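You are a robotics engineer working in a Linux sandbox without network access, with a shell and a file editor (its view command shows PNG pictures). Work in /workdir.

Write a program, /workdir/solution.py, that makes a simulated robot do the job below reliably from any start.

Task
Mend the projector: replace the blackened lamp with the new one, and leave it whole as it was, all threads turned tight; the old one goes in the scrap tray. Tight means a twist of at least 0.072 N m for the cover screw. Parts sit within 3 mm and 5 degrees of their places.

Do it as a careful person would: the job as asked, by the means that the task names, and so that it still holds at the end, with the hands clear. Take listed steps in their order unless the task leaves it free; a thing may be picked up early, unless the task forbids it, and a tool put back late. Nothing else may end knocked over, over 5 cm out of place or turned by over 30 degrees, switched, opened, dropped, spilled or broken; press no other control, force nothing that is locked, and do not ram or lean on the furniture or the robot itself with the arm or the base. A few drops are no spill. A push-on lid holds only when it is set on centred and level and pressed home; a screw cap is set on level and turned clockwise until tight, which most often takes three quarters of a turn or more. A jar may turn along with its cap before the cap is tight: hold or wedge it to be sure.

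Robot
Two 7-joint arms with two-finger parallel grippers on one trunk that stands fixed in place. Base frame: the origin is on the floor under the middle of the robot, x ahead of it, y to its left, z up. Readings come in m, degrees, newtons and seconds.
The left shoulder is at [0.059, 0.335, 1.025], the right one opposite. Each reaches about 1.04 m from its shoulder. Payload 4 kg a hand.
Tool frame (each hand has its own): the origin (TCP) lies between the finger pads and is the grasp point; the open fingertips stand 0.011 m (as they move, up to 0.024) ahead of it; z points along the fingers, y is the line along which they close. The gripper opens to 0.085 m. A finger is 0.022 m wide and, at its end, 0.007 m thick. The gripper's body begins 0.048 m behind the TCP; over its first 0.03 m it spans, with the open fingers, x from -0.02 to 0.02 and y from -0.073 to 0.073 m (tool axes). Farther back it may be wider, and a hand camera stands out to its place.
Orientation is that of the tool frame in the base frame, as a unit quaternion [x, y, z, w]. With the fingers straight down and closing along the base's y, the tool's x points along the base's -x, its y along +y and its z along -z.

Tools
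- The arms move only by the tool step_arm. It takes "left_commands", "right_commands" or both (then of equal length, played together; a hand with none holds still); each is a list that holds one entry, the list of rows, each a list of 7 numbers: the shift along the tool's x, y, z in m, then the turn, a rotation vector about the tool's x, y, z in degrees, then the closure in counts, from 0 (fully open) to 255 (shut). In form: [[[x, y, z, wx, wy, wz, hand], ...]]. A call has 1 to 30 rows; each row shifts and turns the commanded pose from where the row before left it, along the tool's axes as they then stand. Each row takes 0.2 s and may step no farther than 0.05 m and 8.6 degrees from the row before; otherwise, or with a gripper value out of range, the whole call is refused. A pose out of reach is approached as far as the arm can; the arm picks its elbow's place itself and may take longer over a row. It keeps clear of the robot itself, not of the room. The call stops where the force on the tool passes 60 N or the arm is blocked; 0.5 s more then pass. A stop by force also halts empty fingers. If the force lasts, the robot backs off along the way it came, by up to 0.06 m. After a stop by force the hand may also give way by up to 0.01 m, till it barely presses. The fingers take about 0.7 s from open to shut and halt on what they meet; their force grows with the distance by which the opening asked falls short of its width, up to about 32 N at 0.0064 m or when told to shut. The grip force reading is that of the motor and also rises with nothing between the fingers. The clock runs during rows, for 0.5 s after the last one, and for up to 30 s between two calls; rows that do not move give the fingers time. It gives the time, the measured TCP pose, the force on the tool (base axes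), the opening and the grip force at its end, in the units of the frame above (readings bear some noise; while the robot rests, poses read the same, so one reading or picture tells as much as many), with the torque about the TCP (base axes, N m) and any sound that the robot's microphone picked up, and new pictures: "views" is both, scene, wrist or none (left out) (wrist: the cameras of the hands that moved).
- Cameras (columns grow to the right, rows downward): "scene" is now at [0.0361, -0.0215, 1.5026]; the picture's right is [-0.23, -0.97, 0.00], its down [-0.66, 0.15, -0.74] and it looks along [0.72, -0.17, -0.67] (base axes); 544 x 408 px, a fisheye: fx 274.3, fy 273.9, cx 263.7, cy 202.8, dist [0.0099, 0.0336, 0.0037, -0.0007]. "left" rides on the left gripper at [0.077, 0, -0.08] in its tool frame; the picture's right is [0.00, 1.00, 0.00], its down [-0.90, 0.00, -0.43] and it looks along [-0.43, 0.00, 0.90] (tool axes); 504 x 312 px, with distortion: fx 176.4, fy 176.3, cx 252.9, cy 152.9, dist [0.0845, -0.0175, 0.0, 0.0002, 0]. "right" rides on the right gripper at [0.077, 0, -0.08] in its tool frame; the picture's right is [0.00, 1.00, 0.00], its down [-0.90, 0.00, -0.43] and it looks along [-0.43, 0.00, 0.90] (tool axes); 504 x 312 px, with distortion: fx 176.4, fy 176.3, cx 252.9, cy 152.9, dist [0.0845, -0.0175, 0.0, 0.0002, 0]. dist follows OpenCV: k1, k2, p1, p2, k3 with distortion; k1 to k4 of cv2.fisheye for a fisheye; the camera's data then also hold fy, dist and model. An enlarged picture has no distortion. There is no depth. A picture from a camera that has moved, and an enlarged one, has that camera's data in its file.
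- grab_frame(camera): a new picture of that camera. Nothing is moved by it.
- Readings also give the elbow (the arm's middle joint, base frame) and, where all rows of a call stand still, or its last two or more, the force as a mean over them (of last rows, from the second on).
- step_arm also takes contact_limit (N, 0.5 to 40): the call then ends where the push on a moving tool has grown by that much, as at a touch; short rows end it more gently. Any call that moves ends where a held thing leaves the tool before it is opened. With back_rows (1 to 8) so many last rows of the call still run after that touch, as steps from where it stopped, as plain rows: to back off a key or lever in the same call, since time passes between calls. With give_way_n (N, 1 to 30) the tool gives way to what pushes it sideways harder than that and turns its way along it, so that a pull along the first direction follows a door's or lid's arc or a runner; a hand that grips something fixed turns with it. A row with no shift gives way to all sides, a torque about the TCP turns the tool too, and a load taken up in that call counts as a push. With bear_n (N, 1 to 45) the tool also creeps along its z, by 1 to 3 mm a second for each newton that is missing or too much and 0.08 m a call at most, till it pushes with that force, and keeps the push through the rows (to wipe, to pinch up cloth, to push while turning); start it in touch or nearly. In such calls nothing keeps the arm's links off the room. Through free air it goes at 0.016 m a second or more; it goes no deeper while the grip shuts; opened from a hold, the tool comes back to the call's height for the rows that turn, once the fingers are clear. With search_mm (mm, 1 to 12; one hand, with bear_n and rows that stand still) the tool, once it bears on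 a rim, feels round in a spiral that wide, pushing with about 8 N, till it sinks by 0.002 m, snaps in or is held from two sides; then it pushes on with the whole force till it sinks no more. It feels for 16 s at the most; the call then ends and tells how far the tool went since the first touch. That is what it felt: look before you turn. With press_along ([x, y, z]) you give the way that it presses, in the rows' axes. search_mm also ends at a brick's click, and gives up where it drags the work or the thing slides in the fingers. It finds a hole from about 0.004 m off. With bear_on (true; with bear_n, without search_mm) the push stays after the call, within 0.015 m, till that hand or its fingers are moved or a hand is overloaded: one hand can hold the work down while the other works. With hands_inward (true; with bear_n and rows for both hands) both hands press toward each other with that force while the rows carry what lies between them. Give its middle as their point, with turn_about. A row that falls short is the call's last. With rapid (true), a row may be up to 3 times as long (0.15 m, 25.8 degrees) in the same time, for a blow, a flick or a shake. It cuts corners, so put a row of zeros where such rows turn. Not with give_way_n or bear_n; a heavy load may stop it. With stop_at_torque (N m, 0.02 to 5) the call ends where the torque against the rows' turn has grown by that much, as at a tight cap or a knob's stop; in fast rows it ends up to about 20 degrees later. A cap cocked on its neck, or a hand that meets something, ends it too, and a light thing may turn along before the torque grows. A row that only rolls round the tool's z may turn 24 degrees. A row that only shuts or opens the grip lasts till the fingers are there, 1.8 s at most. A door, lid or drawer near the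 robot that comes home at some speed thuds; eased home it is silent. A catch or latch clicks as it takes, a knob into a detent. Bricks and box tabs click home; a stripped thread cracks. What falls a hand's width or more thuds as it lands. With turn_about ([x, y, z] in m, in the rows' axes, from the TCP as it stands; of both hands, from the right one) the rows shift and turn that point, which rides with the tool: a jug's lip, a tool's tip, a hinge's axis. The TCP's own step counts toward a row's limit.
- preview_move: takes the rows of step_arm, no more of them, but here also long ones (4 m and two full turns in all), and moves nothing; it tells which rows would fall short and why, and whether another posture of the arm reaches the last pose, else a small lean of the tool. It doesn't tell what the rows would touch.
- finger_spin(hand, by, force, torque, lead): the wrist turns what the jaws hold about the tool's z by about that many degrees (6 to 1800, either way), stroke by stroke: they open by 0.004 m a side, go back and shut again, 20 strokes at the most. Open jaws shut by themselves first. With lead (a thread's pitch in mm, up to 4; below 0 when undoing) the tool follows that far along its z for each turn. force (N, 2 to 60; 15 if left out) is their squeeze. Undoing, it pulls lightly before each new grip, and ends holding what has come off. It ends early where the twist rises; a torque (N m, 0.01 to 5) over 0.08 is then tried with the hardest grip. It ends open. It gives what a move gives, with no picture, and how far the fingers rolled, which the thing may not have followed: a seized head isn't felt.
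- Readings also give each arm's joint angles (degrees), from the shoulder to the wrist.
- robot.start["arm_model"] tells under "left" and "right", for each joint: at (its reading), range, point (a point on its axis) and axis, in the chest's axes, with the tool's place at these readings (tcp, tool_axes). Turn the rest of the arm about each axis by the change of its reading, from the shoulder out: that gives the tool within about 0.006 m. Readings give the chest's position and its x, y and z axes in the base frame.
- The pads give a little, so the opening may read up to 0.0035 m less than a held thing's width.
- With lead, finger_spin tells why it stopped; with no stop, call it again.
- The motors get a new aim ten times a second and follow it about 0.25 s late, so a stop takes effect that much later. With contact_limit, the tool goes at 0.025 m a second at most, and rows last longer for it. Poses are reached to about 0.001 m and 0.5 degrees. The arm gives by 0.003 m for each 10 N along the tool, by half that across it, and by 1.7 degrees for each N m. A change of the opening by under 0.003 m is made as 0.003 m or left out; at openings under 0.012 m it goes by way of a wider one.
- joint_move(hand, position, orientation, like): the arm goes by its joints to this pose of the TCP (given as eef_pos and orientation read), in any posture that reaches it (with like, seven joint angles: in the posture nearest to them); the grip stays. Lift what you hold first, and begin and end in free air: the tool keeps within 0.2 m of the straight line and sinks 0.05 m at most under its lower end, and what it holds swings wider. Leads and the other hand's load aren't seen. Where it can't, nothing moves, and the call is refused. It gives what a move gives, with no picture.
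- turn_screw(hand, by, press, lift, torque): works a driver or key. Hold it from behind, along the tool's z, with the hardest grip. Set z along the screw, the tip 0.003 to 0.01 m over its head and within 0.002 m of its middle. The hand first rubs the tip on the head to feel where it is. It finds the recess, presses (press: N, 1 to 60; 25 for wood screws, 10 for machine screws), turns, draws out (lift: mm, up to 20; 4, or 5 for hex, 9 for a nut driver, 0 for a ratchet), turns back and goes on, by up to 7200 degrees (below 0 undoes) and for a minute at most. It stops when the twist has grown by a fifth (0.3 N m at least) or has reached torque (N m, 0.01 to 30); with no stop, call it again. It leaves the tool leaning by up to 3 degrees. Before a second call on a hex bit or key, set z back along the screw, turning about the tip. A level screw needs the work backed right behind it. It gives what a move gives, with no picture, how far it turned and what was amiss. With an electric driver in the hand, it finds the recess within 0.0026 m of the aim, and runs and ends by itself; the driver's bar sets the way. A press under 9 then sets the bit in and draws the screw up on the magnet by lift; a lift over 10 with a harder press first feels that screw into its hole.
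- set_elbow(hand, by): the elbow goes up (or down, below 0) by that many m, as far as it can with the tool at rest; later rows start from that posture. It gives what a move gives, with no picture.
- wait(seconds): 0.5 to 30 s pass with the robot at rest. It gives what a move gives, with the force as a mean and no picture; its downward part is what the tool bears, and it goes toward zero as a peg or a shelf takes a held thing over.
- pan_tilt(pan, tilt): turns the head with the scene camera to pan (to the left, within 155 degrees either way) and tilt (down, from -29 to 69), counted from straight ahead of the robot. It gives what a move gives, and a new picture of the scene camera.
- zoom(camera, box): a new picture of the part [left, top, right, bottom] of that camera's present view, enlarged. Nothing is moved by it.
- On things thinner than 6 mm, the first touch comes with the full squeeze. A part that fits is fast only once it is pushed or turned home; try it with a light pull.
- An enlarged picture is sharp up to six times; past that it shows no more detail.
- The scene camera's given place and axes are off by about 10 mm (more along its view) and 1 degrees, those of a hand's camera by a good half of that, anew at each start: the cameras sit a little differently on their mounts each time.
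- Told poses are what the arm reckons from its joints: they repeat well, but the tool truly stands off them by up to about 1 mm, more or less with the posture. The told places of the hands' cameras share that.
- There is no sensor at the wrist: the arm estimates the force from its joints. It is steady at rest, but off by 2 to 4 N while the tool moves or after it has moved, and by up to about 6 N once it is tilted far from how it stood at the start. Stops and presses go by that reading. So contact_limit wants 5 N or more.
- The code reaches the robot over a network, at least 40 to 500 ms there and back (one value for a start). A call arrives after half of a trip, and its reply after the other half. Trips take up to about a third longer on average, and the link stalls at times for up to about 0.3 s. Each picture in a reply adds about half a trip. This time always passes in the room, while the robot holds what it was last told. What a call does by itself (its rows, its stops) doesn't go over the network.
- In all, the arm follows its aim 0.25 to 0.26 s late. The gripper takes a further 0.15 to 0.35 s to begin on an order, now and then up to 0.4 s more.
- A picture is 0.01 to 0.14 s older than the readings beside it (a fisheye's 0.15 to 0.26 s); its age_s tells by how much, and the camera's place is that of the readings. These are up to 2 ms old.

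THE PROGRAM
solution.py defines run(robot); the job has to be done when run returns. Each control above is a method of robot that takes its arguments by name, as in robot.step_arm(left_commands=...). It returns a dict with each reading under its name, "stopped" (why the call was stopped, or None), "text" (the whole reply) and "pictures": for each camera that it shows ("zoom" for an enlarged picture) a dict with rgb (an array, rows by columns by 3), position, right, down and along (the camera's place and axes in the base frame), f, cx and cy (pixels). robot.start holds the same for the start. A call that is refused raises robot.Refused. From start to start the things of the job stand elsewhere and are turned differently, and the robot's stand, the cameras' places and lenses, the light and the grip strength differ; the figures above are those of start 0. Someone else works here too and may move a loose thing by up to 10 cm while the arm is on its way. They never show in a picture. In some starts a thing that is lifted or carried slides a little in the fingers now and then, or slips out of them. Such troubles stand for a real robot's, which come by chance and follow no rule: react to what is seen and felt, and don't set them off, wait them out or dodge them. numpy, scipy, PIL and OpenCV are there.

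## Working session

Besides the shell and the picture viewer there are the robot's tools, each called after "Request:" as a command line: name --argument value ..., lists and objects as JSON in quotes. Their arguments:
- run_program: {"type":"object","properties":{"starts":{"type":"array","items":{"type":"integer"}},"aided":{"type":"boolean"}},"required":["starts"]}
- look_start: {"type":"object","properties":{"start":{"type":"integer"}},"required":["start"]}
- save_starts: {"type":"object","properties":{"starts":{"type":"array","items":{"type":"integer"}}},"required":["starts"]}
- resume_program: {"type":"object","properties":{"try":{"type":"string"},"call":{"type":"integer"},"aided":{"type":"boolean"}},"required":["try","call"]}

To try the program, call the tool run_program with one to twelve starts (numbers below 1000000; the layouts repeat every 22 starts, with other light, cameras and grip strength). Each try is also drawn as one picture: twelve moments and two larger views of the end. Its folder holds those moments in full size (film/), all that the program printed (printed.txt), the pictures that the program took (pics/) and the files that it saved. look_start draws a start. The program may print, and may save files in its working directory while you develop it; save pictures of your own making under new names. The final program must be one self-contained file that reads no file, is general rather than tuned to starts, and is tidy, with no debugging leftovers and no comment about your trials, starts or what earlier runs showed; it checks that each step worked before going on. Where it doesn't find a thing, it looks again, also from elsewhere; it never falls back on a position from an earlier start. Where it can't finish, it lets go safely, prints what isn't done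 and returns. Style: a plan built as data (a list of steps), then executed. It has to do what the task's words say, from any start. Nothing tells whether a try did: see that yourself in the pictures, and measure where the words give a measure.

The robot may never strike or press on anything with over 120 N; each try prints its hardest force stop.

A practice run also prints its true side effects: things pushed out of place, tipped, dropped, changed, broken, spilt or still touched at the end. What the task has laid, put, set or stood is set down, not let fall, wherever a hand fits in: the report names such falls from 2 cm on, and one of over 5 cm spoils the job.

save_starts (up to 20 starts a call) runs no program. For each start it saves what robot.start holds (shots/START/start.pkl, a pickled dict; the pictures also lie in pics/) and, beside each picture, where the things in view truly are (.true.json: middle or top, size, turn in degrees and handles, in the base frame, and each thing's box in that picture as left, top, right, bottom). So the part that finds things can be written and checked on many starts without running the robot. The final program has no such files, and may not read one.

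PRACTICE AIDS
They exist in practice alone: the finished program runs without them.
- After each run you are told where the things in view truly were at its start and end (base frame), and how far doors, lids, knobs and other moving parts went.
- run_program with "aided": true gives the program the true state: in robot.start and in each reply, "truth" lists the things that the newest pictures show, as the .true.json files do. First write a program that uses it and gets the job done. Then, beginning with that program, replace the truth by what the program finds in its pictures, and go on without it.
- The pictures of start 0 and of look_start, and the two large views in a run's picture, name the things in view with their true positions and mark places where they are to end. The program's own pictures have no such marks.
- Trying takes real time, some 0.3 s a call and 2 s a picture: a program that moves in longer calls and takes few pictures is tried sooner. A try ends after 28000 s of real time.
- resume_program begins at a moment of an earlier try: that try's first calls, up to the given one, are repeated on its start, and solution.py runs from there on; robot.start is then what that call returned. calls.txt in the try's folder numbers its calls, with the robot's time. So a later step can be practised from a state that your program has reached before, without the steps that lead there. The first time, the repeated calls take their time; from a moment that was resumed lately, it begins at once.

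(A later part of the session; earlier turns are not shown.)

```bash
cd /workdir; cat src/40_bench*
```

```text
# ---------------------------------------------------------------------------------------------------- the bench

ROOMY = 0.02
WORK_AREA = 0.48  # round the projector; farther out there may be a wall
ROBOT_AREA = 0.4  # round the trunk
SCATTER = [0 * X, 0.15 * Y, -0.15 * Y, -0.15 * X, 0.15 * X, 0.3 * Y, -0.3 * Y]  # from where a screw was dropped
# Where the left hand overlooks the table, mirrored for the right one: heading, tilt, roll, x, y and height.
LOOKOUTS = [(10, 17, 0, 0.53, 0.2, 0.32), (-25, 25, 180, 0.585, 0.09, 0.35), (5, 25, 180, 0.637, 0.385, 0.35)]

Option = namedtuple("Option", "cost arm pose hold", defaults=[None] * 3)


class HeldFast(Trouble):
    """A part does not come away under a light pull."""


def cheapest(options, trouble):
    option = min(options, key=lambda option: option.cost, default=Option(np.inf))
    if option.cost == np.inf:
        raise Trouble(trouble)
    return option


def clearance(boxes, obstacles):
    """The least gap between two sets of boxes, up to ROOMY."""
    low, high = boxes.min(axis=1)[:, None], boxes.max(axis=1)[:, None]
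    apart = np.maximum(low - obstacles.max(axis=1), obstacles.min(axis=1) - high).max(axis=2)
    return min([ROOMY] + [gap_between(boxes[i], obstacles[k]) for i, k in np.argwhere(apart < ROOMY)])


class Bench:
    """Keeps track of where the things are, looks for them and carries them about."""

    def __init__(self, robot):
        self.head, self.arms = Head(robot), [Arm(robot, "left", 1), Arm(robot, "right", -1)]
        self.at_work = None
        self.table = 0.75  # a usual height, till the projector has been seen
        self.bad_spots = []  # where a part was to be set down, but no table was felt
        self.false_screws = []  # where a fallen screw seemed to lie, but the fingers found none
        lamp_stances = [resting(0.004, [0]), resting(0.014, range(0, 360, 20), 90)]
        self.projector = Part("projector", PROJECTOR, [resting(DECK_HEIGHT, ALL_ROUND)])
        self.leaflet = Part("leaflet", LEAFLET, [resting(0.137, ALL_ROUND, -60)])
        self.tray = Part("scrap tray", TRAY, [resting(0, HALF_ROUND)])
        self.driver = Part("screwdriver", DRIVER, [resting(0.0155, ALL_ROUND, 83.5)], BY_HANDLE, BY_HANDLE_ANYHOW)
        self.new_lamp = Part("new lamp", [*LAMP_ENDS, lathe(BULB, LIGHT)], lamp_stances, BY_BULB, BY_BASE)
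        self.old_lamp = Part("blackened lamp", [*LAMP_ENDS, lathe(BULB, DARK)], lamp_stances, BY_BULB, BY_BASE)
        self.shield = Part("heat shield", SHIELD, [resting(0.004, [0]), resting(0.022, range(0, 360, 20), 90)],
                           BY_SLEEVE)
        self.cover = Part("cover", COVER, [resting(0.009, HALF_ROUND)], BY_SIDES)
        self.pegs = Part("pair of pegs", PEGS, [resting(0.02, ALL_ROUND)])
        self.fitted = [self.old_lamp, self.shield, self.cover]
        self.parts = [self.projector, self.leaflet, self.tray, self.driver, self.new_lamp, self.pegs, *self.fitted]
        self.screws = [Screw(Socket(self.projector, MM * np.array([*post, 0]) + COVER_TOP * Z, THREAD_LENGTH),
                             Socket(self.pegs, MM * np.array([*spot, 0]), 0)) for post, spot in zip(POSTS, PEG_SPOTS)]

    # Going about.

    def rest(self, arm):
        if arm.is_tangled():
            arm.turn_joints(EASY_JOINTS)
        arm.travel(arm.chain.pose(EASY_JOINTS), self.table + 0.25)

    def make_way(self):
        if self.at_work:
            self.rest(self.at_work)
        self.at_work = None

    def go(self, arm, pose):
        """One arm works at a time: the other one first goes out of its way."""
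        if self.at_work is not arm or arm.is_tangled():
            self.make_way()
        self.at_work = arm
        arm.travel(pose, self.table + (0.2 if arm.held in self.screws else 0.25))
        arm.raise_elbow()

    def recover(self):
        """After a mishap: open an empty hand and lift it straight up, clear of everything."""
        for arm in self.arms:
            if not arm.held:
                arm.open_to(min(arm.opening + 0.012, FULL_OPENING))
            if arm.pose[2, 3] < self.table + 0.24:
                arm.feel_to(shifted(arm.pose, 0.03 * Z), limit=20)
                arm.move(arm.drawn_in(shifted(arm.pose, (self.table + 0.25 - arm.pose[2, 3]) * Z)))
            if not arm.held:
                arm.open_to(FULL_OPENING)

    def holder(self, part):
        return next((arm for arm in self.arms if arm.held is part), None)

    def usable_arms(self):
        return [arm for arm in self.arms if arm.held] or self.arms

    def known(self, *but):
        return [part for part in self.parts if part.pose is not None and part not in but]

    def obstacles(self, *but):
        """Boxes round the things.  A hand comes from above, so the room under an overhang is no use to it."""
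        boxes = np.reshape([box for part in self.known(*but) for box in part.boxes(part.pose)], (-1, 8, 3))
        boxes[np.ptp(boxes[:, ::2, 2], axis=1) < 0.1 * MM, ::2, 2] = self.table - 0.01
        return boxes

    def middle_of_work(self):
        return np.array([0.68, 0, self.table] if self.projector.pose is None
                        else [*self.projector.centre[:2], self.table])

    def effort(self, arm, pose, opening, obstacles, least_gap=0.003, rise=HOVER):
        """What it costs to bring the hand down to the pose: infinity where that is out of reach or too tight."""
        strain = arm.strain(pose) + arm.strain(shifted(pose, rise * Z))
        if strain == np.inf:
            return np.inf
        boxes = apply(pose, [shape.box for shape in HAND + fingers(opening)])
        astray = (abs(boxes[..., 1]) > 0.5) & (level_distance(boxes, self.middle_of_work()) > WORK_AREA + 0.14)
        if boxes[..., 2].min() < self.table or astray.any() or (arm.side * boxes[..., 1]).min() < -0.26:
            return np.inf
        gap = min(clearance(boxes, obstacles), boxes[:len(HAND), :, 2].min() - self.table - 0.008)
        return strain + 3 * (1 - gap / ROOMY) if gap > least_gap else np.inf

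    def grip_effort(self, arm, pose, hold, obstacles):
        return self.effort(arm, shifted(pose, hold.touch * Z), hold.opening, obstacles, hold.least_gap)

    # Finding things.

    def note(self, part, pose):
        if part is self.cover and pose[:3, 0] @ self.projector.pose[:3, 0] < 0:
            pose = pose @ turn(180 * Z)  # it looks the same from both ends
        part.pose = pose
        if part is self.projector:
            self.table = pose[2, 3] - DECK_HEIGHT
            for inner in self.fitted:
                inner.pose = pose
        for screw in self.screws:
            if screw.socket and screw.socket.thing is part:
                screw.pose = pose @ screw.socket.places[0]

    def note_table(self, height):
        """Take the table's height from a touch, which is surer than a match."""
        for thing in (self.pegs, self.projector):
            thing.give = 0
            self.note(thing, shifted(thing.pose, (height + (thing.stances[0].pose - thing.pose)[2, 3]) * Z))

    def marks(self, part, close):
        """The shapes by which the part is known, from close by or from afar."""
        if part is self.pegs:
            holes = [hole for screw, hole in zip(self.screws, PEG_HOLES) if screw.socket is not screw.peg]
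            return PEG_TOPS + holes + (BOARD_CORNER if close else PEGS + BOARD)
        if part is not self.projector:
            return part.shapes
        return (DECK if close else PROJECTOR) + (COVER if self.cover in self.fitted else [])

    def what_hides(self, part):
        but = [part, self.tray, *([self.cover] if part is self.projector and self.cover in self.fitted else [])]
        return [(other.shapes, other.pose) for other in self.known(*but)]

    def with_what_hides(self, view, part):
        """Tell the view what is in its way.  A screw is only believed where nothing else might look like one."""
        if part in self.screws:
            for other in self.known(self.projector, self.leaflet, self.tray, self.pegs, *self.fitted):
                view.overlook(other.shapes, other.pose, 0.002)
            for screw in self.screws:
                for socket in (screw.hole, screw.peg):
                    view.overlook(SCREW[:1] if socket is screw.socket else MOUTH, socket.mouth, 0.0015)
            for pose in self.false_screws:
                view.overlook(SCREW, pose, 0)
        else:
            view.in_the_way += self.what_hides(part)
            view.in_the_way += [(arm.held.shapes, arm.pose @ arm.grip) for arm in self.arms if arm.held]
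        return view

    def viewpoint(self, part, pose, point, away, slants):
        """The easiest hand pose for a clear look at a point of the part, from that far and at one of the slants."""
        obstacles, hiding, options = self.obstacles(), self.what_hides(part), []
        for arm, heading, slant in product(self.usable_arms(), ALL_ROUND, slants):
            eye, hand = point - away * pointing(heading, slant)[:3, 2], pointing(heading, slant + 10, 180)
            hand = shifted(hand, eye - apply(hand, arm.mount[:3, 3]))
            cost = self.effort(arm, hand, FULL_OPENING, obstacles, 0.01, 0) + slants.index(slant)
            if cost < np.inf:
                cost += 2 * distance(arm.pose[:3, 3], eye) + abs(arm.posture(hand).twist - arm.twist) / 180
                options.append(Option(cost + 6 * (1 - part.share_in_sight(pose, eye, hiding)), arm, hand))
        return cheapest(options, f"no hand can look at the {part.name}")

    def floor_under(self, point):
        """The point, lowered onto the top of whatever is under it."""
        things = [(part.shapes, part.pose) for part in self.known(self.leaflet, self.tray)] + [(BOARD, self.pegs.pose)]
        tops = [pose[2, 3] + shape.box[-1, 2] for shapes, pose in things if is_upright(pose) for shape in shapes
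                if all(abs(apply(inverse(pose), point) - shape.box.mean(axis=0))[:2] < np.ptp(shape.box, 0)[:2] / 2)]
        return np.array([*point[:2], max([self.table] + tops)])

    def appearances(self, part, pose):
        """Pairs of shapes and poses: the ways in which the part may look, if it is about where that pose has it."""
        middle = apply(pose, part.middle)
        if part in self.screws:
            spot = self.floor_under(middle)
            looks = [(SCREW_SIDE, part.ON_ITS_SIDE), (SCREW_UNDERSIDE, part.ON_ITS_HEAD), (SCREW_TOP, part.ON_ITS_TIP)]
            if any(level_distance(socket.mouth[:3, 3], spot) < 0.006 for socket in (part.hole, part.peg)):
                looks[-1] = SCREW_TOP, part.LEANING_IN_A_HOLE
            return [(shapes, part.places([spot], stance, stance.turns)) for shapes, stance in looks]
        poses = [turned_about(pose, middle, angle * Z) for angle in ([0] if part.is_round(pose) else [0, -7, 7])]
        poses += [] if is_upright(part.stances[-1].pose) else part.poses_at([*middle[:2], self.table])
        return [(self.marks(part, True), poses)]

    def examine(self, arm, part, guess, roughly=False):
        """Match the part in an enlarged picture of where it is thought to be."""
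        middle, radius = apply(guess, part.middle), part.radius
        doubt = min(0.045, 2 * radius) if roughly else min(0.02, radius)
        if part is self.projector:
            middle, radius = apply(guess, 0.04 * Z), 0.06
        view = self.with_what_hides(arm.look(middle, radius + 0.6 * doubt), part)
        return best(locate(view, shapes, poses, doubt, part.slack) for shapes, poses in self.appearances(part, guess))

    def believe(self, part, match):
        """Note the match if it is good enough, and tell whether it is."""
        if match.score > part.least_match:
            self.note(part, match.pose)
            part.clarity = match.score
        return match.score > part.least_match

    def verify(self, part, guesses):
        """Take a hand's camera close to each of the guesses, till one of them proves to be the part."""
        found = []
        for guess in guesses:
            if best(found).score > SURE_MATCH:
                break
            try:
                _, arm, pose, _ = self.viewpoint(part, guess, apply(guess, part.middle), *part.outlook)
            except Trouble:
                continue
            self.go(arm, pose)
            found.append(self.examine(arm, part, self.examine(arm, part, guess, roughly=True).pose))
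        return self.believe(part, best(found))

    def lookouts(self, arm):
        return [shifted(pointing(heading * arm.side, tilt, roll), (x, y * arm.side, self.table + height))
                for heading, tilt, roll, x, y, height in LOOKOUTS]

    def overviews(self):
        """Sets of pictures of the table: first from the head, then from the hands, the nearest lookout first."""
        self.make_way()
        yield self.head.overview(self.middle_of_work())
        stops = [(arm, pose) for arm in self.usable_arms() for pose in self.lookouts(arm)]
        for arm, pose in sorted(stops, key=lambda stop: distance(stop[1][:3, 3], self.middle_of_work())):
            self.go(arm, pose)
            yield arm.overview()

    def sight(self, part, views):
        radius = WORK_AREA + (0.3 if self.projector.pose is None else 0)
        views = [self.with_what_hides(view, part) for view in views]
        found = sightings(views, part, self.marks(part, False), self.middle_of_work(), radius)
        return [match for match in found if level_distance(match.pose[:3, 3], 0) > ROBOT_AREA]

    def floor_along(self, view, pixel):
        """Where the line of sight through the pixel comes down, or None if that is hidden or far off."""
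        ray = view.ray(pixel)
        for height in self.table + np.arange(0.15, 0, -0.004) if ray[2] < -0.4 else ():
            point = view.eye + ray * (height - view.eye[2]) / ray[2]
            floor = self.floor_under(point)
            if height < floor[2] + 0.006:
                return floor if in_sight(view.eye, floor[None], view.in_the_way)[0] else None
        return None

    def specks_near(self, screw):
        """From afar a screw is a mere speck.  Gives lists of its likely poses, looking ever farther round."""
        tried = []
        for shift in SCATTER:
            spot, found = self.floor_under(screw.lost_at + shift), []
            try:
                _, arm, pose, _ = self.viewpoint(screw, frame(spot), spot, 0.24, (15, 0, 30))
            except Trouble:
                continue
            self.go(arm, pose)
            for view in arm.overview()[:-1]:
                for merit, pixel in specks(self.with_what_hides(view, screw), round(BY_HEAD.width * view.scale(spot))):
                    point = self.floor_along(view, pixel)
                    if merit and point is not None:
                        found.append((merit - 0.5 * level_distance(point, spot), point))
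            fresh = len(tried)
            for _, point in sorted(found, key=lambda pair: -pair[0]):
                if len(tried) < fresh + 8 and all(level_distance(point, other) > 0.01 for other in tried):
                    tried.append(point)
            yield screw.places(tried[fresh:], screw.ON_ITS_SIDE, [0])

    def search(self, part):
        rounds = self.specks_near(part) if part in self.screws else (
            [match.pose for match in self.sight(part, views)[:3] if match.score > FAIR_MATCH]
            for views in self.overviews())
        if not any(self.verify(part, guesses) for guesses in rounds):
            raise Trouble(f"found no {part.name}")

    def find(self, part):
        """A part that has got lost may have dropped back to where it came from, into its seat, or on the table."""
        if part.pose is None and not self.holder(part):
            likely = []
            if part.lost_at is not None:
                likely = [pose for pose in (part.origin, self.projector.pose)
                          if level_distance(apply(pose, part.middle), part.lost_at) < 0.03]
                likely += part.places([[*part.lost_at[:2], self.table]], part.stances[0], [yaw_of(part.origin)])
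            if not self.verify(part, likely):
                self.search(part)

    def confirm(self, arm, part):
        """Make sure of where the part is: someone may have moved it."""
        if not (self.believe(part, self.examine(arm, part, part.pose)) or self.verify(part, [part.pose])):
            self.search(part)

    def approach(self, thing, plan, lookout):
        """Go and look at the thing from the lookout for the planned option; plan anew if it is elsewhere."""
        for _ in range(4):
            option, expected = plan(), thing.pose
            self.go(option.arm, lookout(option))
            self.confirm(option.arm, thing)
            if is_near(expected, thing.pose, 0.012, 10):
                self.go(option.arm, lookout(option))
                return option._replace(pose=thing.pose @ inverse(expected) @ option.pose)
        raise Trouble(f"the {thing.name} is not where it was seen")

    def free_places(self, part, stance, yaws):
        """Poses of the part near the projector where the table or the board is bare all under it, best first."""
        def has_room(place):
            cells = (np.vstack(part.boxes(place)) + apply(place, part.middle) - 2 * spots[0, 0]) / (2 * cell)
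            return pick_up_pixels(room, cells[:, 0] + 1j * cells[:, 1]).min() > part.radius / 2

        cell, centre, found = 0.005, self.middle_of_work(), []
        spots = spots_round(centre, WORK_AREA + 0.07, cell)
        self.make_way()
        self.head.face(centre)
        view = self.head.look(centre, WORK_AREA + 0.1)
        away = {thing: level_distance(spots, thing.centre) - thing.radius for thing in self.known(self.leaflet)}
        room = cell * np.max([bare_room(view, spots, (away[thing] > 0) & (away[thing] < 0.05))
                              for thing in (self.projector, self.tray, self.driver) if thing in away], axis=0)
        apart = np.min([gaps for thing, gaps in away.items() if thing is not part]
                       + [level_distance(spots, bad) - 0.03 for bad in self.bad_spots], axis=0)
        out = level_distance(spots, centre)
        merit = np.minimum(room, 0.08) + 0.5 * np.minimum(apart, 0.14) - 0.1 * out
        for arm in self.usable_arms():
            left = (out < WORK_AREA) & (np.minimum(room, apart) > 0.04)
            left &= abs(level_distance(spots, arm.shoulder) - 0.56) < 0.14
            for _ in range(8):
                if left.any():
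                    found.append((merit[left].max(), spots[left][merit[left].argmax()]))
                    left &= level_distance(spots, found[-1][1]) > 0.04
        found.sort(key=lambda pair: -pair[0])
        return list(filter(has_room, part.places([spot for _, spot in found], stance, yaws)))

    # Carrying things.  A place is a pose of the part, relative to an anchor, or in the base frame without one.

    def choose_place(self, arm, part, hold, grip, anchor, places):
        base = np.eye(4) if anchor is None else anchor.pose
        obstacles = self.obstacles(part, self.tray, *(self.fitted if anchor is self.projector else []))
        options = [Option(self.grip_effort(arm, base @ place @ inverse(grip), hold, obstacles) + rank / len(places),
                          arm, base @ place) for rank, place in enumerate(places)]
        return min(options, key=lambda option: option.cost, default=Option(np.inf))

    def choose_grasp(self, part, pose, anchor, places):
        """The easiest way to take the part from the pose to one of the places.  Other holds are a last resort."""
        obstacles = self.obstacles(part)
        options = [Option(10 * rank + cost + self.grip_effort(arm, hand, hold, obstacles), arm, hand, hold)
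                   for rank, hold in enumerate(part.holds[:1] if is_upright(pose) else part.holds)
                   for cost, hand in part.grasps(pose, hold) for arm in self.arms]
        chosen, tried = Option(np.inf), 0
        for cost, arm, hand, hold in sorted(options, key=lambda option: option.cost):
            if cost >= chosen.cost or tried > 20:
                break
            cost += self.choose_place(arm, part, hold, part.grip_in(hand, pose), anchor, places).cost
            tried += cost < np.inf
            if cost < chosen.cost:
                chosen = Option(cost, arm, hand, hold)
        return chosen

    def can_carry(self, part, anchor, places):
        arm = self.holder(part)
        if arm:
            return self.choose_place(arm, part, arm.hold, arm.grip, anchor, places).cost < np.inf
        return self.choose_grasp(part, part.pose, anchor, places).cost < np.inf

    def seize(self, part, anchor, places):
        """Close the fingers on the part, with a grip that suits one of the places.  Returns the arm and the hold."""
        def plan():
            return cheapest([self.choose_grasp(part, part.pose, anchor, places or [part.pose])],
                            f"no hand can take the {part.name} to its place")

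        self.find(part)
        _, arm, grasp, hold = self.approach(self.projector if part in self.fitted else part, plan,
                                            lambda option: shifted(option.pose, HOVER * Z))
        arm.open_to(hold.opening)
        arm.move(shifted(grasp, 0.05 * Z))
        if arm.feel_to(shifted(grasp, 0.004 * Z)) and not arm.is_at(grasp, 0.008, 2):
            raise Trouble(f"something is in the way of the fingers at the {part.name}")
        for higher in (0, 0.002, 0.004):  # the fingers may close on the holder that the part lies in
            arm.open_to(hold.opening)
            arm.settle(shifted(grasp, higher * Z))
            arm.open_to(0)
            if arm.opening < hold.width + 0.004:
                break
        if not -0.005 < arm.opening - hold.width < 0.004:
            raise Trouble(f"the fingers did not get the {part.name}")
        return arm, hold

    def take(self, part, anchor, places):
        """Pick the part up, unless it is in a hand already, and return the arm."""
        if self.holder(part):
            return self.holder(part)
        arm, hold = self.seize(part, anchor, places)
        grasp, fitted = arm.pose, self.fitted
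        arm.held, arm.hold, arm.grip = part, hold, part.grip_in(grasp, part.pose)
        part.origin, part.pose = part.pose, None
        self.fitted = [inner for inner in fitted if inner is not part]
        if arm.feel_to(shifted(grasp, 0.025 * Z), 0.003, 14 if part is self.cover else 30):
            arm.held, part.pose, self.fitted = None, part.origin, fitted
            arm.feel_to(grasp)
            raise HeldFast(f"the {part.name} is still held fast")
        arm.move(shifted(grasp, HOVER * Z))
        return arm

    def put(self, arm, anchor, places):
        """Set the held part down on the best of the places, let go and look whether it is there."""
        part = arm.held

        def plan():
            return cheapest([self.choose_place(arm, part, arm.hold, arm.grip, anchor, places)],
                            f"no place for the {part.name}")

        def hand_at(place, lift):
            return shifted(place @ inverse(arm.grip), lift * Z)

        def beside(option):
            hand = hand_at(option.pose, HOVER + part.radius - 0.02)
            return arm.drawn_in(shifted(hand, -1.2 * part.radius * unit(hand[:3, 0] * [1, 1, 0])))

        arm.check_grip()
        if anchor is None:
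            place = plan().pose
            self.go(arm, hand_at(place, HOVER))
        else:
            place = self.approach(anchor, plan, beside).pose
        arm.move(hand_at(place, HOVER))
        arm.check_grip()
        arm.move(hand_at(place, HOVER))
        touched = arm.feel_to(hand_at(place, 0.022))
        if not touched:
            arm.settle(hand_at(place, 0.018))
        pressing = arm.pressing(10)
        touched = touched or arm.touch_down(0.033)
        if anchor is self.projector:
            self.push_home(arm, place, pressing)
        elif not touched or arm.holds_over(place, 0.012):
            self.bad_spots.append(place[:3, 3])
            raise Trouble(f"the {part.name} does not rest on the table")
        self.let_go(arm)
        if anchor is self.projector:
            self.check_seat(arm, part)
        else:
            self.confirm(arm, part)

    def let_go(self, arm):
        part = arm.give_up()
        part.pose = arm.pose @ arm.grip
        if is_upright(part.pose):
            part.pose = turned_about(part.pose, part.pose[:3, 3], swing_between(part.pose[:3, 2], Z))
        arm.release(arm.hold)

    def push_home(self, arm, seat, pressing):
        """Press the held part down; if it then stands on the rim, feel it into its seat."""
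        arm.play(arm.still() * 4, **pressing)
        if arm.holds_over(seat, 0.003) and arm.height_over(seat) < 0.018:
            arm.play(arm.still() * 3, search_mm=4, **pressing)
        if arm.holds_over(seat, 0.003):
            raise Trouble(f"the {arm.held.name} does not go into its seat")

    def check_seat(self, arm, part):
        """Look whether the part stands in its seat, and not higher up."""
        others = self.fitted
        self.fitted = others + [part]
        self.confirm(arm, self.projector)
        view = self.with_what_hides(arm.look(part.centre, part.radius + 0.012), part)
        match = best(fit([view], part.shapes, shifted(part.pose, lift * Z), freedom((0.5, 0.5, 1), (0, 0, 0)))
                     for lift in (0, 0.006, 0.013))
        if match.score < FAIR_MATCH or match.pose[2, 3] - part.pose[2, 3] > 0.004:
            self.fitted, part.pose = others, None if match.score < FAIR_MATCH else match.pose
            raise Trouble(f"the {part.name} is not in its seat")

    def carry(self, part, anchor, places):
        self.put(self.take(part, anchor, places), anchor, places)
```

```bash
cd /workdir; cat src/50_job*
```

```text
# ---------------------------------------------------------------------------------------------------- the job

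LOOSEN, TIGHTEN = 1, -1  # the way a screw turns, seen from above
BIT_OFFSET = -11.5  # from a screw's slots to the heading of a hand whose driver fits them
LEADS = (10, 22, 10, 34, 10)  # round by round, the driver is set on this far short of the slots and turned into them
ENOUGH_TURN = 24  # with the driver: this frees a tight screw, and takes a snug one well past the twist asked for
STROKE, RISE_PER_STROKE = 270, 0.000525  # with the fingers
UPRIGHT_REACH, LONGEST_SLIDE = 0.69, 0.035  # from a shoulder to a screw; of the projector on the table
# Where a screw is tried, in millimetres from where the hole was seen, till it goes in.
TRIALS = [(0, 0, 0)] + [(1.8 * np.cos(at), 1.8 * np.sin(at), 0) for at in np.radians([0, 180, 60, 240, 120, 300])]
# The driver's tip is rubbed over a screw's head in this spiral, in millimetres, till it drops into the recess.
RUB = [(reach * np.cos(at), 0.6 * reach * np.sin(at), 0)
       for reach, at in zip(np.interp(range(26), (0, 16, 21, 24), (0.5, 2.2, 2.2, 0)), 0.9 * np.arange(26))]
# The driver is gripped from the side, so the hand has to swing round the screw.  It sets out from one of these
# postures: to pass on the arm's outside, on its inside, or straight ahead, with the elbow out and the wrist bent back.
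GATEWAYS = [(-4, 20, 1, 89, -38, 66, -90), (35, 20, 2, 90, 37, 64, 92), (-32, 45, -94, 99, -108, -64, -54)]

# The hand comes over the screw with the entry heading, goes round to the start, and swings through the angle.
Swing = namedtuple("Swing", "merit gateway entry start angle")


def short_of(hand):
    """Where the hand has a clear look at a screw's place, before it goes there."""
    return shifted(hand, 0.03 * (Z - unit(hand[:3, 0] * [1, 1, 0])))


class Job(Bench):
    def __init__(self, robot):
        super().__init__(robot)
        self.driver_home = None

    def hole_of(self, screw):
        return screw.hole.mouth[:3, 3]

    # The steps of the plan.

    def get_ready(self):
        self.withdraw()
        for arm in self.arms:
            elsewhere = self.lookouts(arm)
            while not arm.calibrate():
                if not elsewhere:
                    raise Trouble(f"the {arm.name} camera does not show its fingers clearly")
                self.go(arm, elsewhere.pop(0))

    def survey(self):
        self.mind_the_leaflet()
        self.search(self.projector)
        self.make_way()
        self.head.calibrate(self.marks(self.projector, False), self.projector.pose)
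        self.mind_the_leaflet()
        for part in (self.tray, self.driver, self.new_lamp, self.pegs):
            self.search(part)

    def bring_projector_near(self):
        """The fingertips can only turn a screw from straight above: slide the projector if one is too far out."""
        ways = [min(((arm.shoulder - self.hole_of(screw)) * [1, 1, 0] for arm in self.arms), key=np.linalg.norm)
                for screw in self.screws]
        way = max(ways, key=np.linalg.norm)
        pull = unit(way) * np.clip(np.linalg.norm(way) - UPRIGHT_REACH, 0, LONGEST_SLIDE)
        goal = shifted(self.projector.pose, pull)
        room = clearance(np.array(self.projector.boxes(goal)), self.obstacles(self.projector, *self.fitted))
        if np.linalg.norm(pull) > 0.01 and room > 0.005:
            arm, hold = self.seize(self.cover, None, [])
            start = arm.pose[:3, 3]
            arm.feel_to(shifted(arm.pose, pull), 0.002, 25)
            self.note(self.projector, shifted(self.projector.pose, (arm.pose[:3, 3] - start) * [1, 1, 0]))
            arm.release(hold)
            self.confirm(arm, self.projector)

    def stand_ready(self, name):
        """See to it that the part stands upright, where a hand can take it to its seat."""
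        part = getattr(self, name)
        for _ in range(4):
            self.find(part)
            upright = is_upright(part.origin if self.holder(part) else part.pose)
            if upright and self.can_carry(part, self.projector, self.seats(part)):
                return
            self.move_to_free_spot(part)
        raise Trouble(f"the {part.name} cannot be stood up within reach")

    def drive_screws(self, way):
        """Turn both screws with the driver, till their slots are seen to have gone round far enough."""
        leads = list(LEADS)
        while True:
            self.put_driver_back()
            to_do = [screw for screw in self.screws if not self.is_driven(screw, way)]
            if not to_do:
                return
            if not leads:
                raise Trouble("the driver does not turn the screws")
            arm, lead = self.take_driver(), leads.pop(0)
            for screw in to_do:
                self.drive(arm, screw, way, lead)

    def undo_screw(self, number):
        height = 0
        for _ in range(4):
            strokes = max(round((THREAD_LENGTH - height) / RISE_PER_STROKE), 1) + 1
            height, kept_hold = self.spin(self.screws[number], LOOSEN, [STROKE] * strokes)
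            if (kept_hold and height > 0.85 * THREAD_LENGTH) or height < -THREAD_LENGTH:
                return
        raise Trouble("the screw does not come up")

    def park_screw(self, number):
        screw = self.screws[number]
        try:
            self.move_screw(screw, screw.peg)
        except HeldFast:
            self.recover()
            self.spin(screw, LOOSEN, [STROKE] * 4)
            raise

    def set_aside(self, name):
        part = getattr(self, name)
        self.find(part)
        if self.holder(part) or level_distance(part.centre, self.projector.pose[:3, 3]) < 0.05:
            yaws = yaw_of(self.projector.pose) + np.array([0, 30, -30, 60, -60])
            self.carry(part, None, self.free_places(part, part.stances[0], yaws))

    def scrap_old_lamp(self):
        lamp, spots = self.old_lamp, [0 * X, 0.025 * X, -0.025 * X]
        self.find(lamp)
        if not self.is_in_tray(lamp):
            standing = is_upright(lamp.origin if self.holder(lamp) else lamp.pose)
            self.carry(lamp, self.tray, lamp.places(spots, lamp.stances[0 if standing else 1], ALL_ROUND))
        if not self.is_in_tray(lamp):
            raise Trouble("the blackened lamp is not in the tray")

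    def fit_part(self, name):
        part = getattr(self, name)
        if part not in self.fitted:
            self.stand_ready(name)
            self.carry(part, self.projector, self.seats(part))

    def run_screw_in(self, number):
        """Put the screw in its hole and spin it in, till it is down and the fingers slip on it."""
        screw = self.screws[number]
        self.move_screw(screw, screw.hole)
        for strokes in (7, 3, 3, 3):
            height = self.spin(screw, TIGHTEN, [STROKE] * strokes)[0]
            self.check_socket(self.look_into(screw.hole), screw)
            if height < 0.0008:
                before = self.slots_of(screw)
                kept_hold = self.spin(screw, TIGHTEN, [225])[1]
                if kept_hold and abs(wrapped(self.slots_of(screw) - before, 90)) < 12:
                    return
        raise Trouble("the screw does not go down")

    def withdraw(self):
        for arm in self.arms:
            self.rest(arm)
        self.at_work = None

    def put_away(self):
        self.put_driver_back()
        for arm in self.arms:
            if arm.held in self.screws:
                self.move_screw(arm.held, arm.held.peg)
            elif arm.held:
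                self.move_to_free_spot(arm.held)

    def empty_hands(self):
        """The last resort: lower what is held to where it came from, or else straight down, and let go."""
        for arm in self.arms:
            if arm.held and arm.touch_down(arm.pose[2, 3] - self.table):
                self.let_go(arm)

    # The loose parts.

    def mind_the_leaflet(self):
        """Note where the leaflet stands, if there is one: it is in the way, and it has pictures of the parts."""
        self.leaflet.pose = None
        match = best(self.sight(self.leaflet, next(self.overviews())))
        if match.score > SURE_MATCH:
            self.leaflet.pose = match.pose

    def seats(self, part):
        return [turn(yaw * Z) for yaw in ([0] if part is self.cover else ALL_ROUND)]

    def is_in_tray(self, part):
        return part.pose is not None and all(abs(apply(inverse(self.tray.pose), part.centre)) < (0.06, 0.04, 0.04))

    def move_to_free_spot(self, part):
        """Stand the part on a free spot; if no grip allows that, lay it there so that the next grip will."""
        def upright(place):
            return part.places([[*apply(place, part.middle)[:2], self.table]], part.stances[0], EVERY_WAY)

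        places = self.free_places(part, part.stances[0], EVERY_WAY)
        if self.can_carry(part, None, places):
            self.carry(part, None, places)
        else:
            self.carry(part, None, self.halfway_places(part, part.stances[-1], upright))

    def halfway_places(self, part, stance, goals, let_go_in=None):
        """Free places to lay the part, from which a new grip can take it on; goals gives the poses to go on to.
        It may be let go in another stance, from which it topples into the first."""
        change = inverse(stance.pose) @ (let_go_in or stance).pose
        onward = [(self.choose_grasp(part, place, None, goals(place)).cost, place @ change)
                  for place in self.free_places(part, stance, EVERY_WAY)]
        for most in (2, 4, 8, 16):
            places = [place for cost, place in onward if cost < most]
            if self.can_carry(part, None, places):
                break
        return places

    def take_driver(self):
        """Pick up the screwdriver; first move the new lamp away, if it stands too close for the fingers."""
        self.find(self.driver)
        self.find(self.new_lamp)
        if level_distance(self.new_lamp.centre, apply(self.driver.pose, BY_HANDLE.height * Z)) < 0.08:
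            self.move_to_free_spot(self.new_lamp)
        arm = self.take(self.driver, None, [])
        if self.driver_home is None:
            self.driver_home = self.driver.origin
        return arm

    def put_driver_back(self):
        """Lay it where it was found; if it has swung in the fingers, one end may have to touch down first."""
        home = self.driver_home
        if home is not None:
            handle, across = apply(home, BY_HANDLE.height * Z), unit(np.cross(home[:3, 2], Z))
            places = [turned_about(home, handle, tilt * across) for tilt in (0, 6, -6, 12, 18)]
            self.find(self.driver)
            if not self.can_carry(self.driver, None, places):
                self.carry(self.driver, None, self.halfway_places(self.driver, self.driver.stances[0], lambda _: places))
            self.carry(self.driver, None, places)
            self.driver_home = None

    # The screws.

    def see(self, arm, shapes, pose, turns=(0,)):
        """The match for something as small as a screw's head, within a few millimetres of the pose."""
        slack = freedom((1, 1, 0), (0, 0, 4 if len(turns) > 1 else 0))
        return locate(arm.look(pose[:3, 3], 0.01), shapes, [pose @ turn(angle * Z) for angle in turns], 0.003,
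                      lambda _: slack)

    def look_into(self, socket):
        """Take a hand's camera straight over the socket, and return the arm."""
        def plan():
            return self.viewpoint(socket.thing, socket.thing.pose, socket.mouth[:3, 3], *FROM_ABOVE)

        return self.approach(socket.thing, plan, lambda option: option.pose).arm

    def check_socket(self, arm, screw):
        """Look whether the screw stands upright in its socket, and exactly where."""
        match = self.see(arm, HEAD_TOP, screw.pose)
        if match.score < CLEAR_MATCH:
            screw.lost_at, screw.socket, screw.pose = screw.centre, None, None
            raise Trouble("the screw is not in its hole")
        screw.pose = match.pose

    def find_screw(self, screw):
        """A screw that has got lost may have dropped into one of its sockets, or anywhere round about."""
        for socket in (screw.hole, screw.peg):
            if screw.pose is None and not self.holder(screw):
                if level_distance(socket.mouth[:3, 3], screw.lost_at) < 0.03:
                    match = self.see(self.look_into(socket), HEAD_TOP, socket.thing.pose @ socket.places[0])
                    if match.score > CLEAR_MATCH:
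                        screw.socket, screw.pose = socket, match.pose
        if screw.pose is None and not self.holder(screw):
            self.search(screw)

    def take_screw(self, screw, anchor, places):
        """Pinch the screw by its head, unless it is in a hand already, and return the arm."""
        def plan():
            return cheapest([self.choose_grasp(screw, screw.pose, anchor, places)],
                            "no hand can take the screw to its place")

        if self.holder(screw):
            return self.holder(screw)
        socket = screw.socket
        _, arm, grasp, _ = self.approach(socket.thing if socket else screw, plan, lambda at: short_of(at.pose))
        if socket:
            expected = screw.centre
            self.check_socket(arm, screw)
            grasp = shifted(grasp, screw.centre - expected)
        on_its_tip = not socket and is_upright(screw.pose)
        floor = shifted(grasp, -SHANK_LENGTH * on_its_tip * Z)
        arm.open_to(BY_HEAD.opening)
        arm.move(shifted(grasp, 0.015 * Z))
        arm.settle(shifted(grasp, 0.008 * Z))
        if not arm.touch_down(0.025) or not arm.is_at(floor, 0.003, 3):
            raise Trouble("the fingertips do not come down beside the screw")
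        higher = (arm.pose - floor)[2, 3]
        if on_its_tip:
            arm.settle(shifted(grasp, higher * Z))
        arm.open_to(0)
        if not 0.006 < arm.opening < BY_HEAD.opening - 0.002:
            if not socket and screw.clarity < SURE_MATCH:
                self.false_screws.append(screw.pose)
            raise Trouble("the fingers did not get the screw")
        grasp, grip = arm.pose, screw.grip_in(arm.pose, shifted(screw.pose, higher * Z))
        if socket is screw.hole:
            self.note_table(self.table + higher)
        arm.held, arm.hold, arm.grip = screw, BY_HEAD, shifted(grip, -grip[1, 3] * Y)
        screw.origin, screw.pose, screw.socket = screw.pose, None, None
        if arm.feel_to(shifted(grasp, 0.012 * (Z + screw.origin[:3, 2] * [1, 1, 0])), 0.002, 8):
            arm.held, screw.pose, screw.socket = None, screw.origin, socket
            arm.feel_to(grasp)
            raise HeldFast("the screw is still held fast")
        return arm

    def let_screw_go(self, arm):
        """Open the fingers, and draw back to where the camera sees the place."""
        hand, screw = arm.pose, arm.give_up()
        arm.open_to(BY_HEAD.opening + 0.002)
        arm.feel_to(shifted(hand, 0.01 * Z), 0.002)
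        arm.move(short_of(hand))
        arm.open_to(FULL_OPENING)
        return screw

    def insert_screw(self, arm, socket):
        """Lower the held screw into the socket; where it meets the rim, try a little to the side."""
        def plan():
            return cheapest([self.choose_place(arm, arm.held, BY_HEAD, arm.grip, socket.thing, socket.places)],
                            "no way to bring the screw to its place")

        place = self.approach(socket.thing, plan, lambda option: short_of(option.pose @ inverse(arm.grip))).pose
        mouth = self.see(arm, MOUTH, socket.mouth)
        if mouth.score > SURE_MATCH:
            place = shifted(place, (mouth.pose - socket.mouth)[:3, 3])
        hand = shifted(place @ inverse(arm.grip), (0.009 - socket.rise) * Z)
        arm.move(shifted(hand, 0.006 * Z))
        for trial in TRIALS:
            arm.settle(shifted(hand, MM * apply(turn(bearing(hand[:3, 0]) * Z), trial)))
            arm.touch_down(0.018)
            if arm.height_over(place) + socket.rise < 0.0048:
                break
            arm.move(shifted(arm.pose, 0.004 * Z))
        else:
            raise Trouble("the screw does not go into its hole")
        self.let_screw_go(arm).socket = socket
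        self.confirm(arm, socket.thing)

    def lay_screw(self, screw):
        """Lay the screw down anew, so that the next grip can stand it in its peg."""
        goals = [self.pegs.pose @ place for place in screw.peg.places]
        on_its_head = screw.is_round(screw.origin if self.holder(screw) else screw.pose)
        places = self.halfway_places(screw, screw.ON_ITS_SIDE, lambda _: goals, screw.TOPPLING if on_its_head else None)
        if not self.can_carry(screw, None, places):
            places = self.free_places(screw, screw.ON_ITS_HEAD if on_its_head else screw.ON_ITS_SIDE, EVERY_WAY)
        arm = self.take_screw(screw, None, places)
        place = cheapest([self.choose_place(arm, screw, BY_HEAD, arm.grip, None, places)], "no place for the screw")
        self.go(arm, shifted(place.pose @ inverse(arm.grip), 0.025 * Z))
        if not arm.touch_down(0.05):
            self.bad_spots.append(place.pose[:3, 3])
            raise Trouble("the screw does not rest on the table")
        self.let_screw_go(arm)

    def move_screw(self, screw, goal):
        """Bring the screw into the goal socket.  One that has fallen over is first stood in its peg."""
        for _ in range(6):
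            self.find_screw(screw)
            if screw.socket is goal:
                return
            socket = goal if is_upright(screw.origin if self.holder(screw) else screw.pose) else screw.peg
            if screw.socket or self.can_carry(screw, socket.thing, socket.places):
                arm = self.take_screw(screw, socket.thing, socket.places)
                self.insert_screw(arm, socket)
                self.check_socket(self.at_work, screw)
            else:
                self.lay_screw(screw)
        raise Trouble("the screw cannot be stood up")

    def slots_of(self, screw):
        """Look into the screw's head, and return the bearing of its slots."""
        match = self.see(self.look_into(screw.hole), CROSS, screw.hole.mouth, range(0, 90, 6))
        if match.score < 0.3:
            raise Trouble("the slots of the screw cannot be made out")
        return yaw_of(inverse(self.projector.pose) @ match.pose)

    def is_driven(self, screw, way):
        if way * screw.driven < ENOUGH_TURN:
            before, screw.slots = screw.slots, self.slots_of(screw)
            if before is not None:
                screw.driven += way * (wrapped(way * (screw.slots - before) - 30, 90) + 30)
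        return way * screw.driven >= ENOUGH_TURN

    def spin(self, screw, way, strokes):
        """Turn the screw with the fingertips.  Returns its height over its seat, and whether they kept hold of it."""
        def plan():
            hole, options = self.hole_of(screw), []
            for arm, tilt in product(self.arms, np.arange(0, 12, 0.5)):
                hand = pointing(arm.bearing_to(hole), tilt, 180)
                hand = shifted(hand, hole - fingertips_ahead(0) * hand[:3, 2])
                options.append(Option(arm.strain(hand) + arm.strain(shifted(hand, 0.012 * Z)) + 5 * tilt, arm, hand))
            return cheapest(options, "no hand reaches the screw")

        def feel(pose):
            """The height at which the shut fingertips touch something near the pose."""
            arm.open_to(0)
            arm.move(shifted(pose, 0.013 * Z))
            if not arm.touch_down(0.025):
                raise Trouble("the cover is not where it was seen")
            touched = arm.pose[2, 3]
            arm.move(shifted(pose, 0.013 * Z))
            return touched

        _, arm, hand, _ = self.approach(self.projector, plan, lambda at: at.arm.drawn_in(shifted(at.pose, 0.035 * Z)))
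        top = feel(shifted(hand, 0.021 * unit(apply(self.projector.pose, COVER_TOP * Z) - self.hole_of(screw))))
        arm.move(shifted(hand, 0.013 * Z))
        if screw.seated is None:
            screw.seated = feel(hand) - top
        screw.slots, screw.driven = None, 0
        over_cover = 0.0009 - 0.005 * np.hypot(*hand[:2, 2])
        grasp = shifted(hand, (top + over_cover - hand[2, 3]) * Z) @ turn(way * STROKE / 2 * Z)
        arm.open_to(0.017)
        arm.roll_to(grasp, way)
        arm.feel_to(shifted(grasp, MM * Z), 0.002)
        arm.settle(grasp)
        for angle in strokes:
            arm.open_to(0)
            if arm.opening > 0.003:
                arm.roll_to(grasp @ turn(-way * angle * Z), -way)
            kept_hold = arm.opening > 0.003
            arm.open_to(0.017)
            arm.roll_to(grasp, way)
            if not kept_hold:
                break
        arm.move(shifted(grasp, 0.012 * Z))
        arm.roll_to(hand, -way)
        height = feel(hand) - top - screw.seated
        arm.move(arm.drawn_in(shifted(hand, 0.035 * Z)))
        arm.open_to(FULL_OPENING)
        return height, kept_hold

    def driver_over(self, arm, screw, heading, lift):
        """The pose of a hand with that heading whose driver stands upright, that far over the screw."""
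        hand = pointing(heading, 68)
        hand = turn(swing_between(hand[:3, :3] @ arm.grip[:3, 2], Z)) @ hand
        return shifted(hand, self.hole_of(screw) + (HEAD_HEIGHT + lift) * Z - apply(hand, arm.grip[:3, 3]))

    def short_of_cover(self, arm, heading):
        """The pose in which a hand with that heading has a good look at the cover."""
        hand = pointing(heading, 35)
        eye = apply(self.projector.pose, COVER_TOP * Z) - 0.2 * hand[:3, 2]
        return shifted(hand, eye - apply(hand, arm.mount[:3, 3]))

    def swing_room(self, arm, screw, gateway, entry):
        """The headings that the hand can go round to from the entry, in rising order, and the joints at each."""
        def is_clear(heading):
            hand = self.driver_over(arm, screw, heading, 0)
            boxes = apply(hand, [shape.box for shape in HAND])
            return (arm.side * apply(hand, -WRIST_TO_TCP * Z)[1] > -0.15 and arm.posture(hand).reach < 0.72
                    and clearance(boxes, obstacles) > 0.002)

        obstacles, lookout, room = self.obstacles(), self.short_of_cover(arm, entry), {}
        way_in = line(arm.chain.pose(gateway), lookout, 0.02)
        way_in += line(lookout, self.driver_over(arm, screw, entry, 0), 0.01)
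        course = arm.chain.course(gateway, way_in, 5)
        for step in (-3, 3) if len(course) == len(way_in) else ():
            headings = list(takewhile(is_clear, entry + step * np.arange(40)))
            poses = (self.driver_over(arm, screw, heading, 0) for heading in headings)
            room.update(zip(headings, arm.chain.course(course[-1], poses, 5)))
        return np.array(sorted(room)), np.array([room[heading] for heading in sorted(room)])

    def best_swing(self, arm, screw, way, lead):
        """The swing that takes the driver into the slots and farthest on, with the least haste in the joints."""
        radial, swings = arm.bearing_to(self.hole_of(screw)), []
        aligned = radial + wrapped(yaw_of(self.projector.pose) + screw.slots + BIT_OFFSET - radial, 90)
        for gateway, offset in product(GATEWAYS, (0, -25, 25)):
            pose = arm.chain.pose(gateway)
            entry = radial + bearing(pose[:3, 2]) - arm.bearing_to(pose[:3, 3]) + offset
            headings, joints = self.swing_room(arm, screw, gateway, entry)
            for fits in aligned + np.array([-90, 0, 90]) if len(headings) else ():
                start, end = np.clip([fits - way * lead, fits + way * min(45, 65 - lead)], *headings[[0, -1]])
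                if way * (fits - start) > -3 and way * (end - fits) > 8:
                    haste = abs(np.diff(joints[abs(2 * headings - start - end) < abs(end - start) + 6], axis=0)).max()
                    merit = way * (end - fits) + min(way * (fits - start), 10) - haste - 0.02 * abs(start - entry)
                    swings.append(Swing(merit, gateway, entry, start, end - start))
        if not swings:
            raise Trouble("there is no room to swing the driver round the screw")
        return max(swings, key=lambda swing: swing.merit)

    def drive(self, arm, screw, way, lead):
        """Set the upright driver on the screw, rub its tip into the recess, and swing the hand round it."""
        def go_round(heading):
            arm.play(arm.rows(arc(arm.pose, self.hole_of(screw), wrapped(heading - bearing(arm.pose[:3, 2])), 5)))

        arm.check_grip()
        _, gateway, entry, start, angle = self.best_swing(arm, screw, way, lead)
        expected, lookout = self.projector.pose, self.short_of_cover(arm, entry)
        arm.turn_joints(gateway)
        arm.move(lookout)
        self.confirm(arm, self.projector)
        if not (is_near(expected, self.projector.pose, 0.012, 10) and arm.is_at(lookout, 0.02, 6)):
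            raise Trouble("the projector is not where it was seen")
        arm.move(self.driver_over(arm, screw, entry, 0.025))
        try:
            go_round(start)
            arm.check_grip()
            arm.move(self.driver_over(arm, screw, start, 0.008))
            arm.settle(self.driver_over(arm, screw, start, 0.004))
            pressing = arm.pressing(6)
            arm.touch_down(0.01, 5)
            tip = apply(arm.pose, arm.grip[:3, 3])
            rub = [shifted(arm.pose, MM * apply(turn(start * Z), at)) for at in RUB]
            arm.play(arm.still() * 2 + arm.rows(rub), **pressing)
            swing = arc(arm.pose, tip, angle, 2.5)
            arm.play(arm.rows(swing[:len(arm.chain.course(arm.joints, swing, 2))]), **pressing)
            arm.play(arm.rows(arc(arm.pose, tip, -way * 5, 2.5)))
        finally:
            arm.feel_to(shifted(arm.pose, 0.012 * Z), 0.002, 30)
            arm.move(shifted(arm.pose, 0.02 * Z))
            go_round(entry)
            arm.move(lookout)
```

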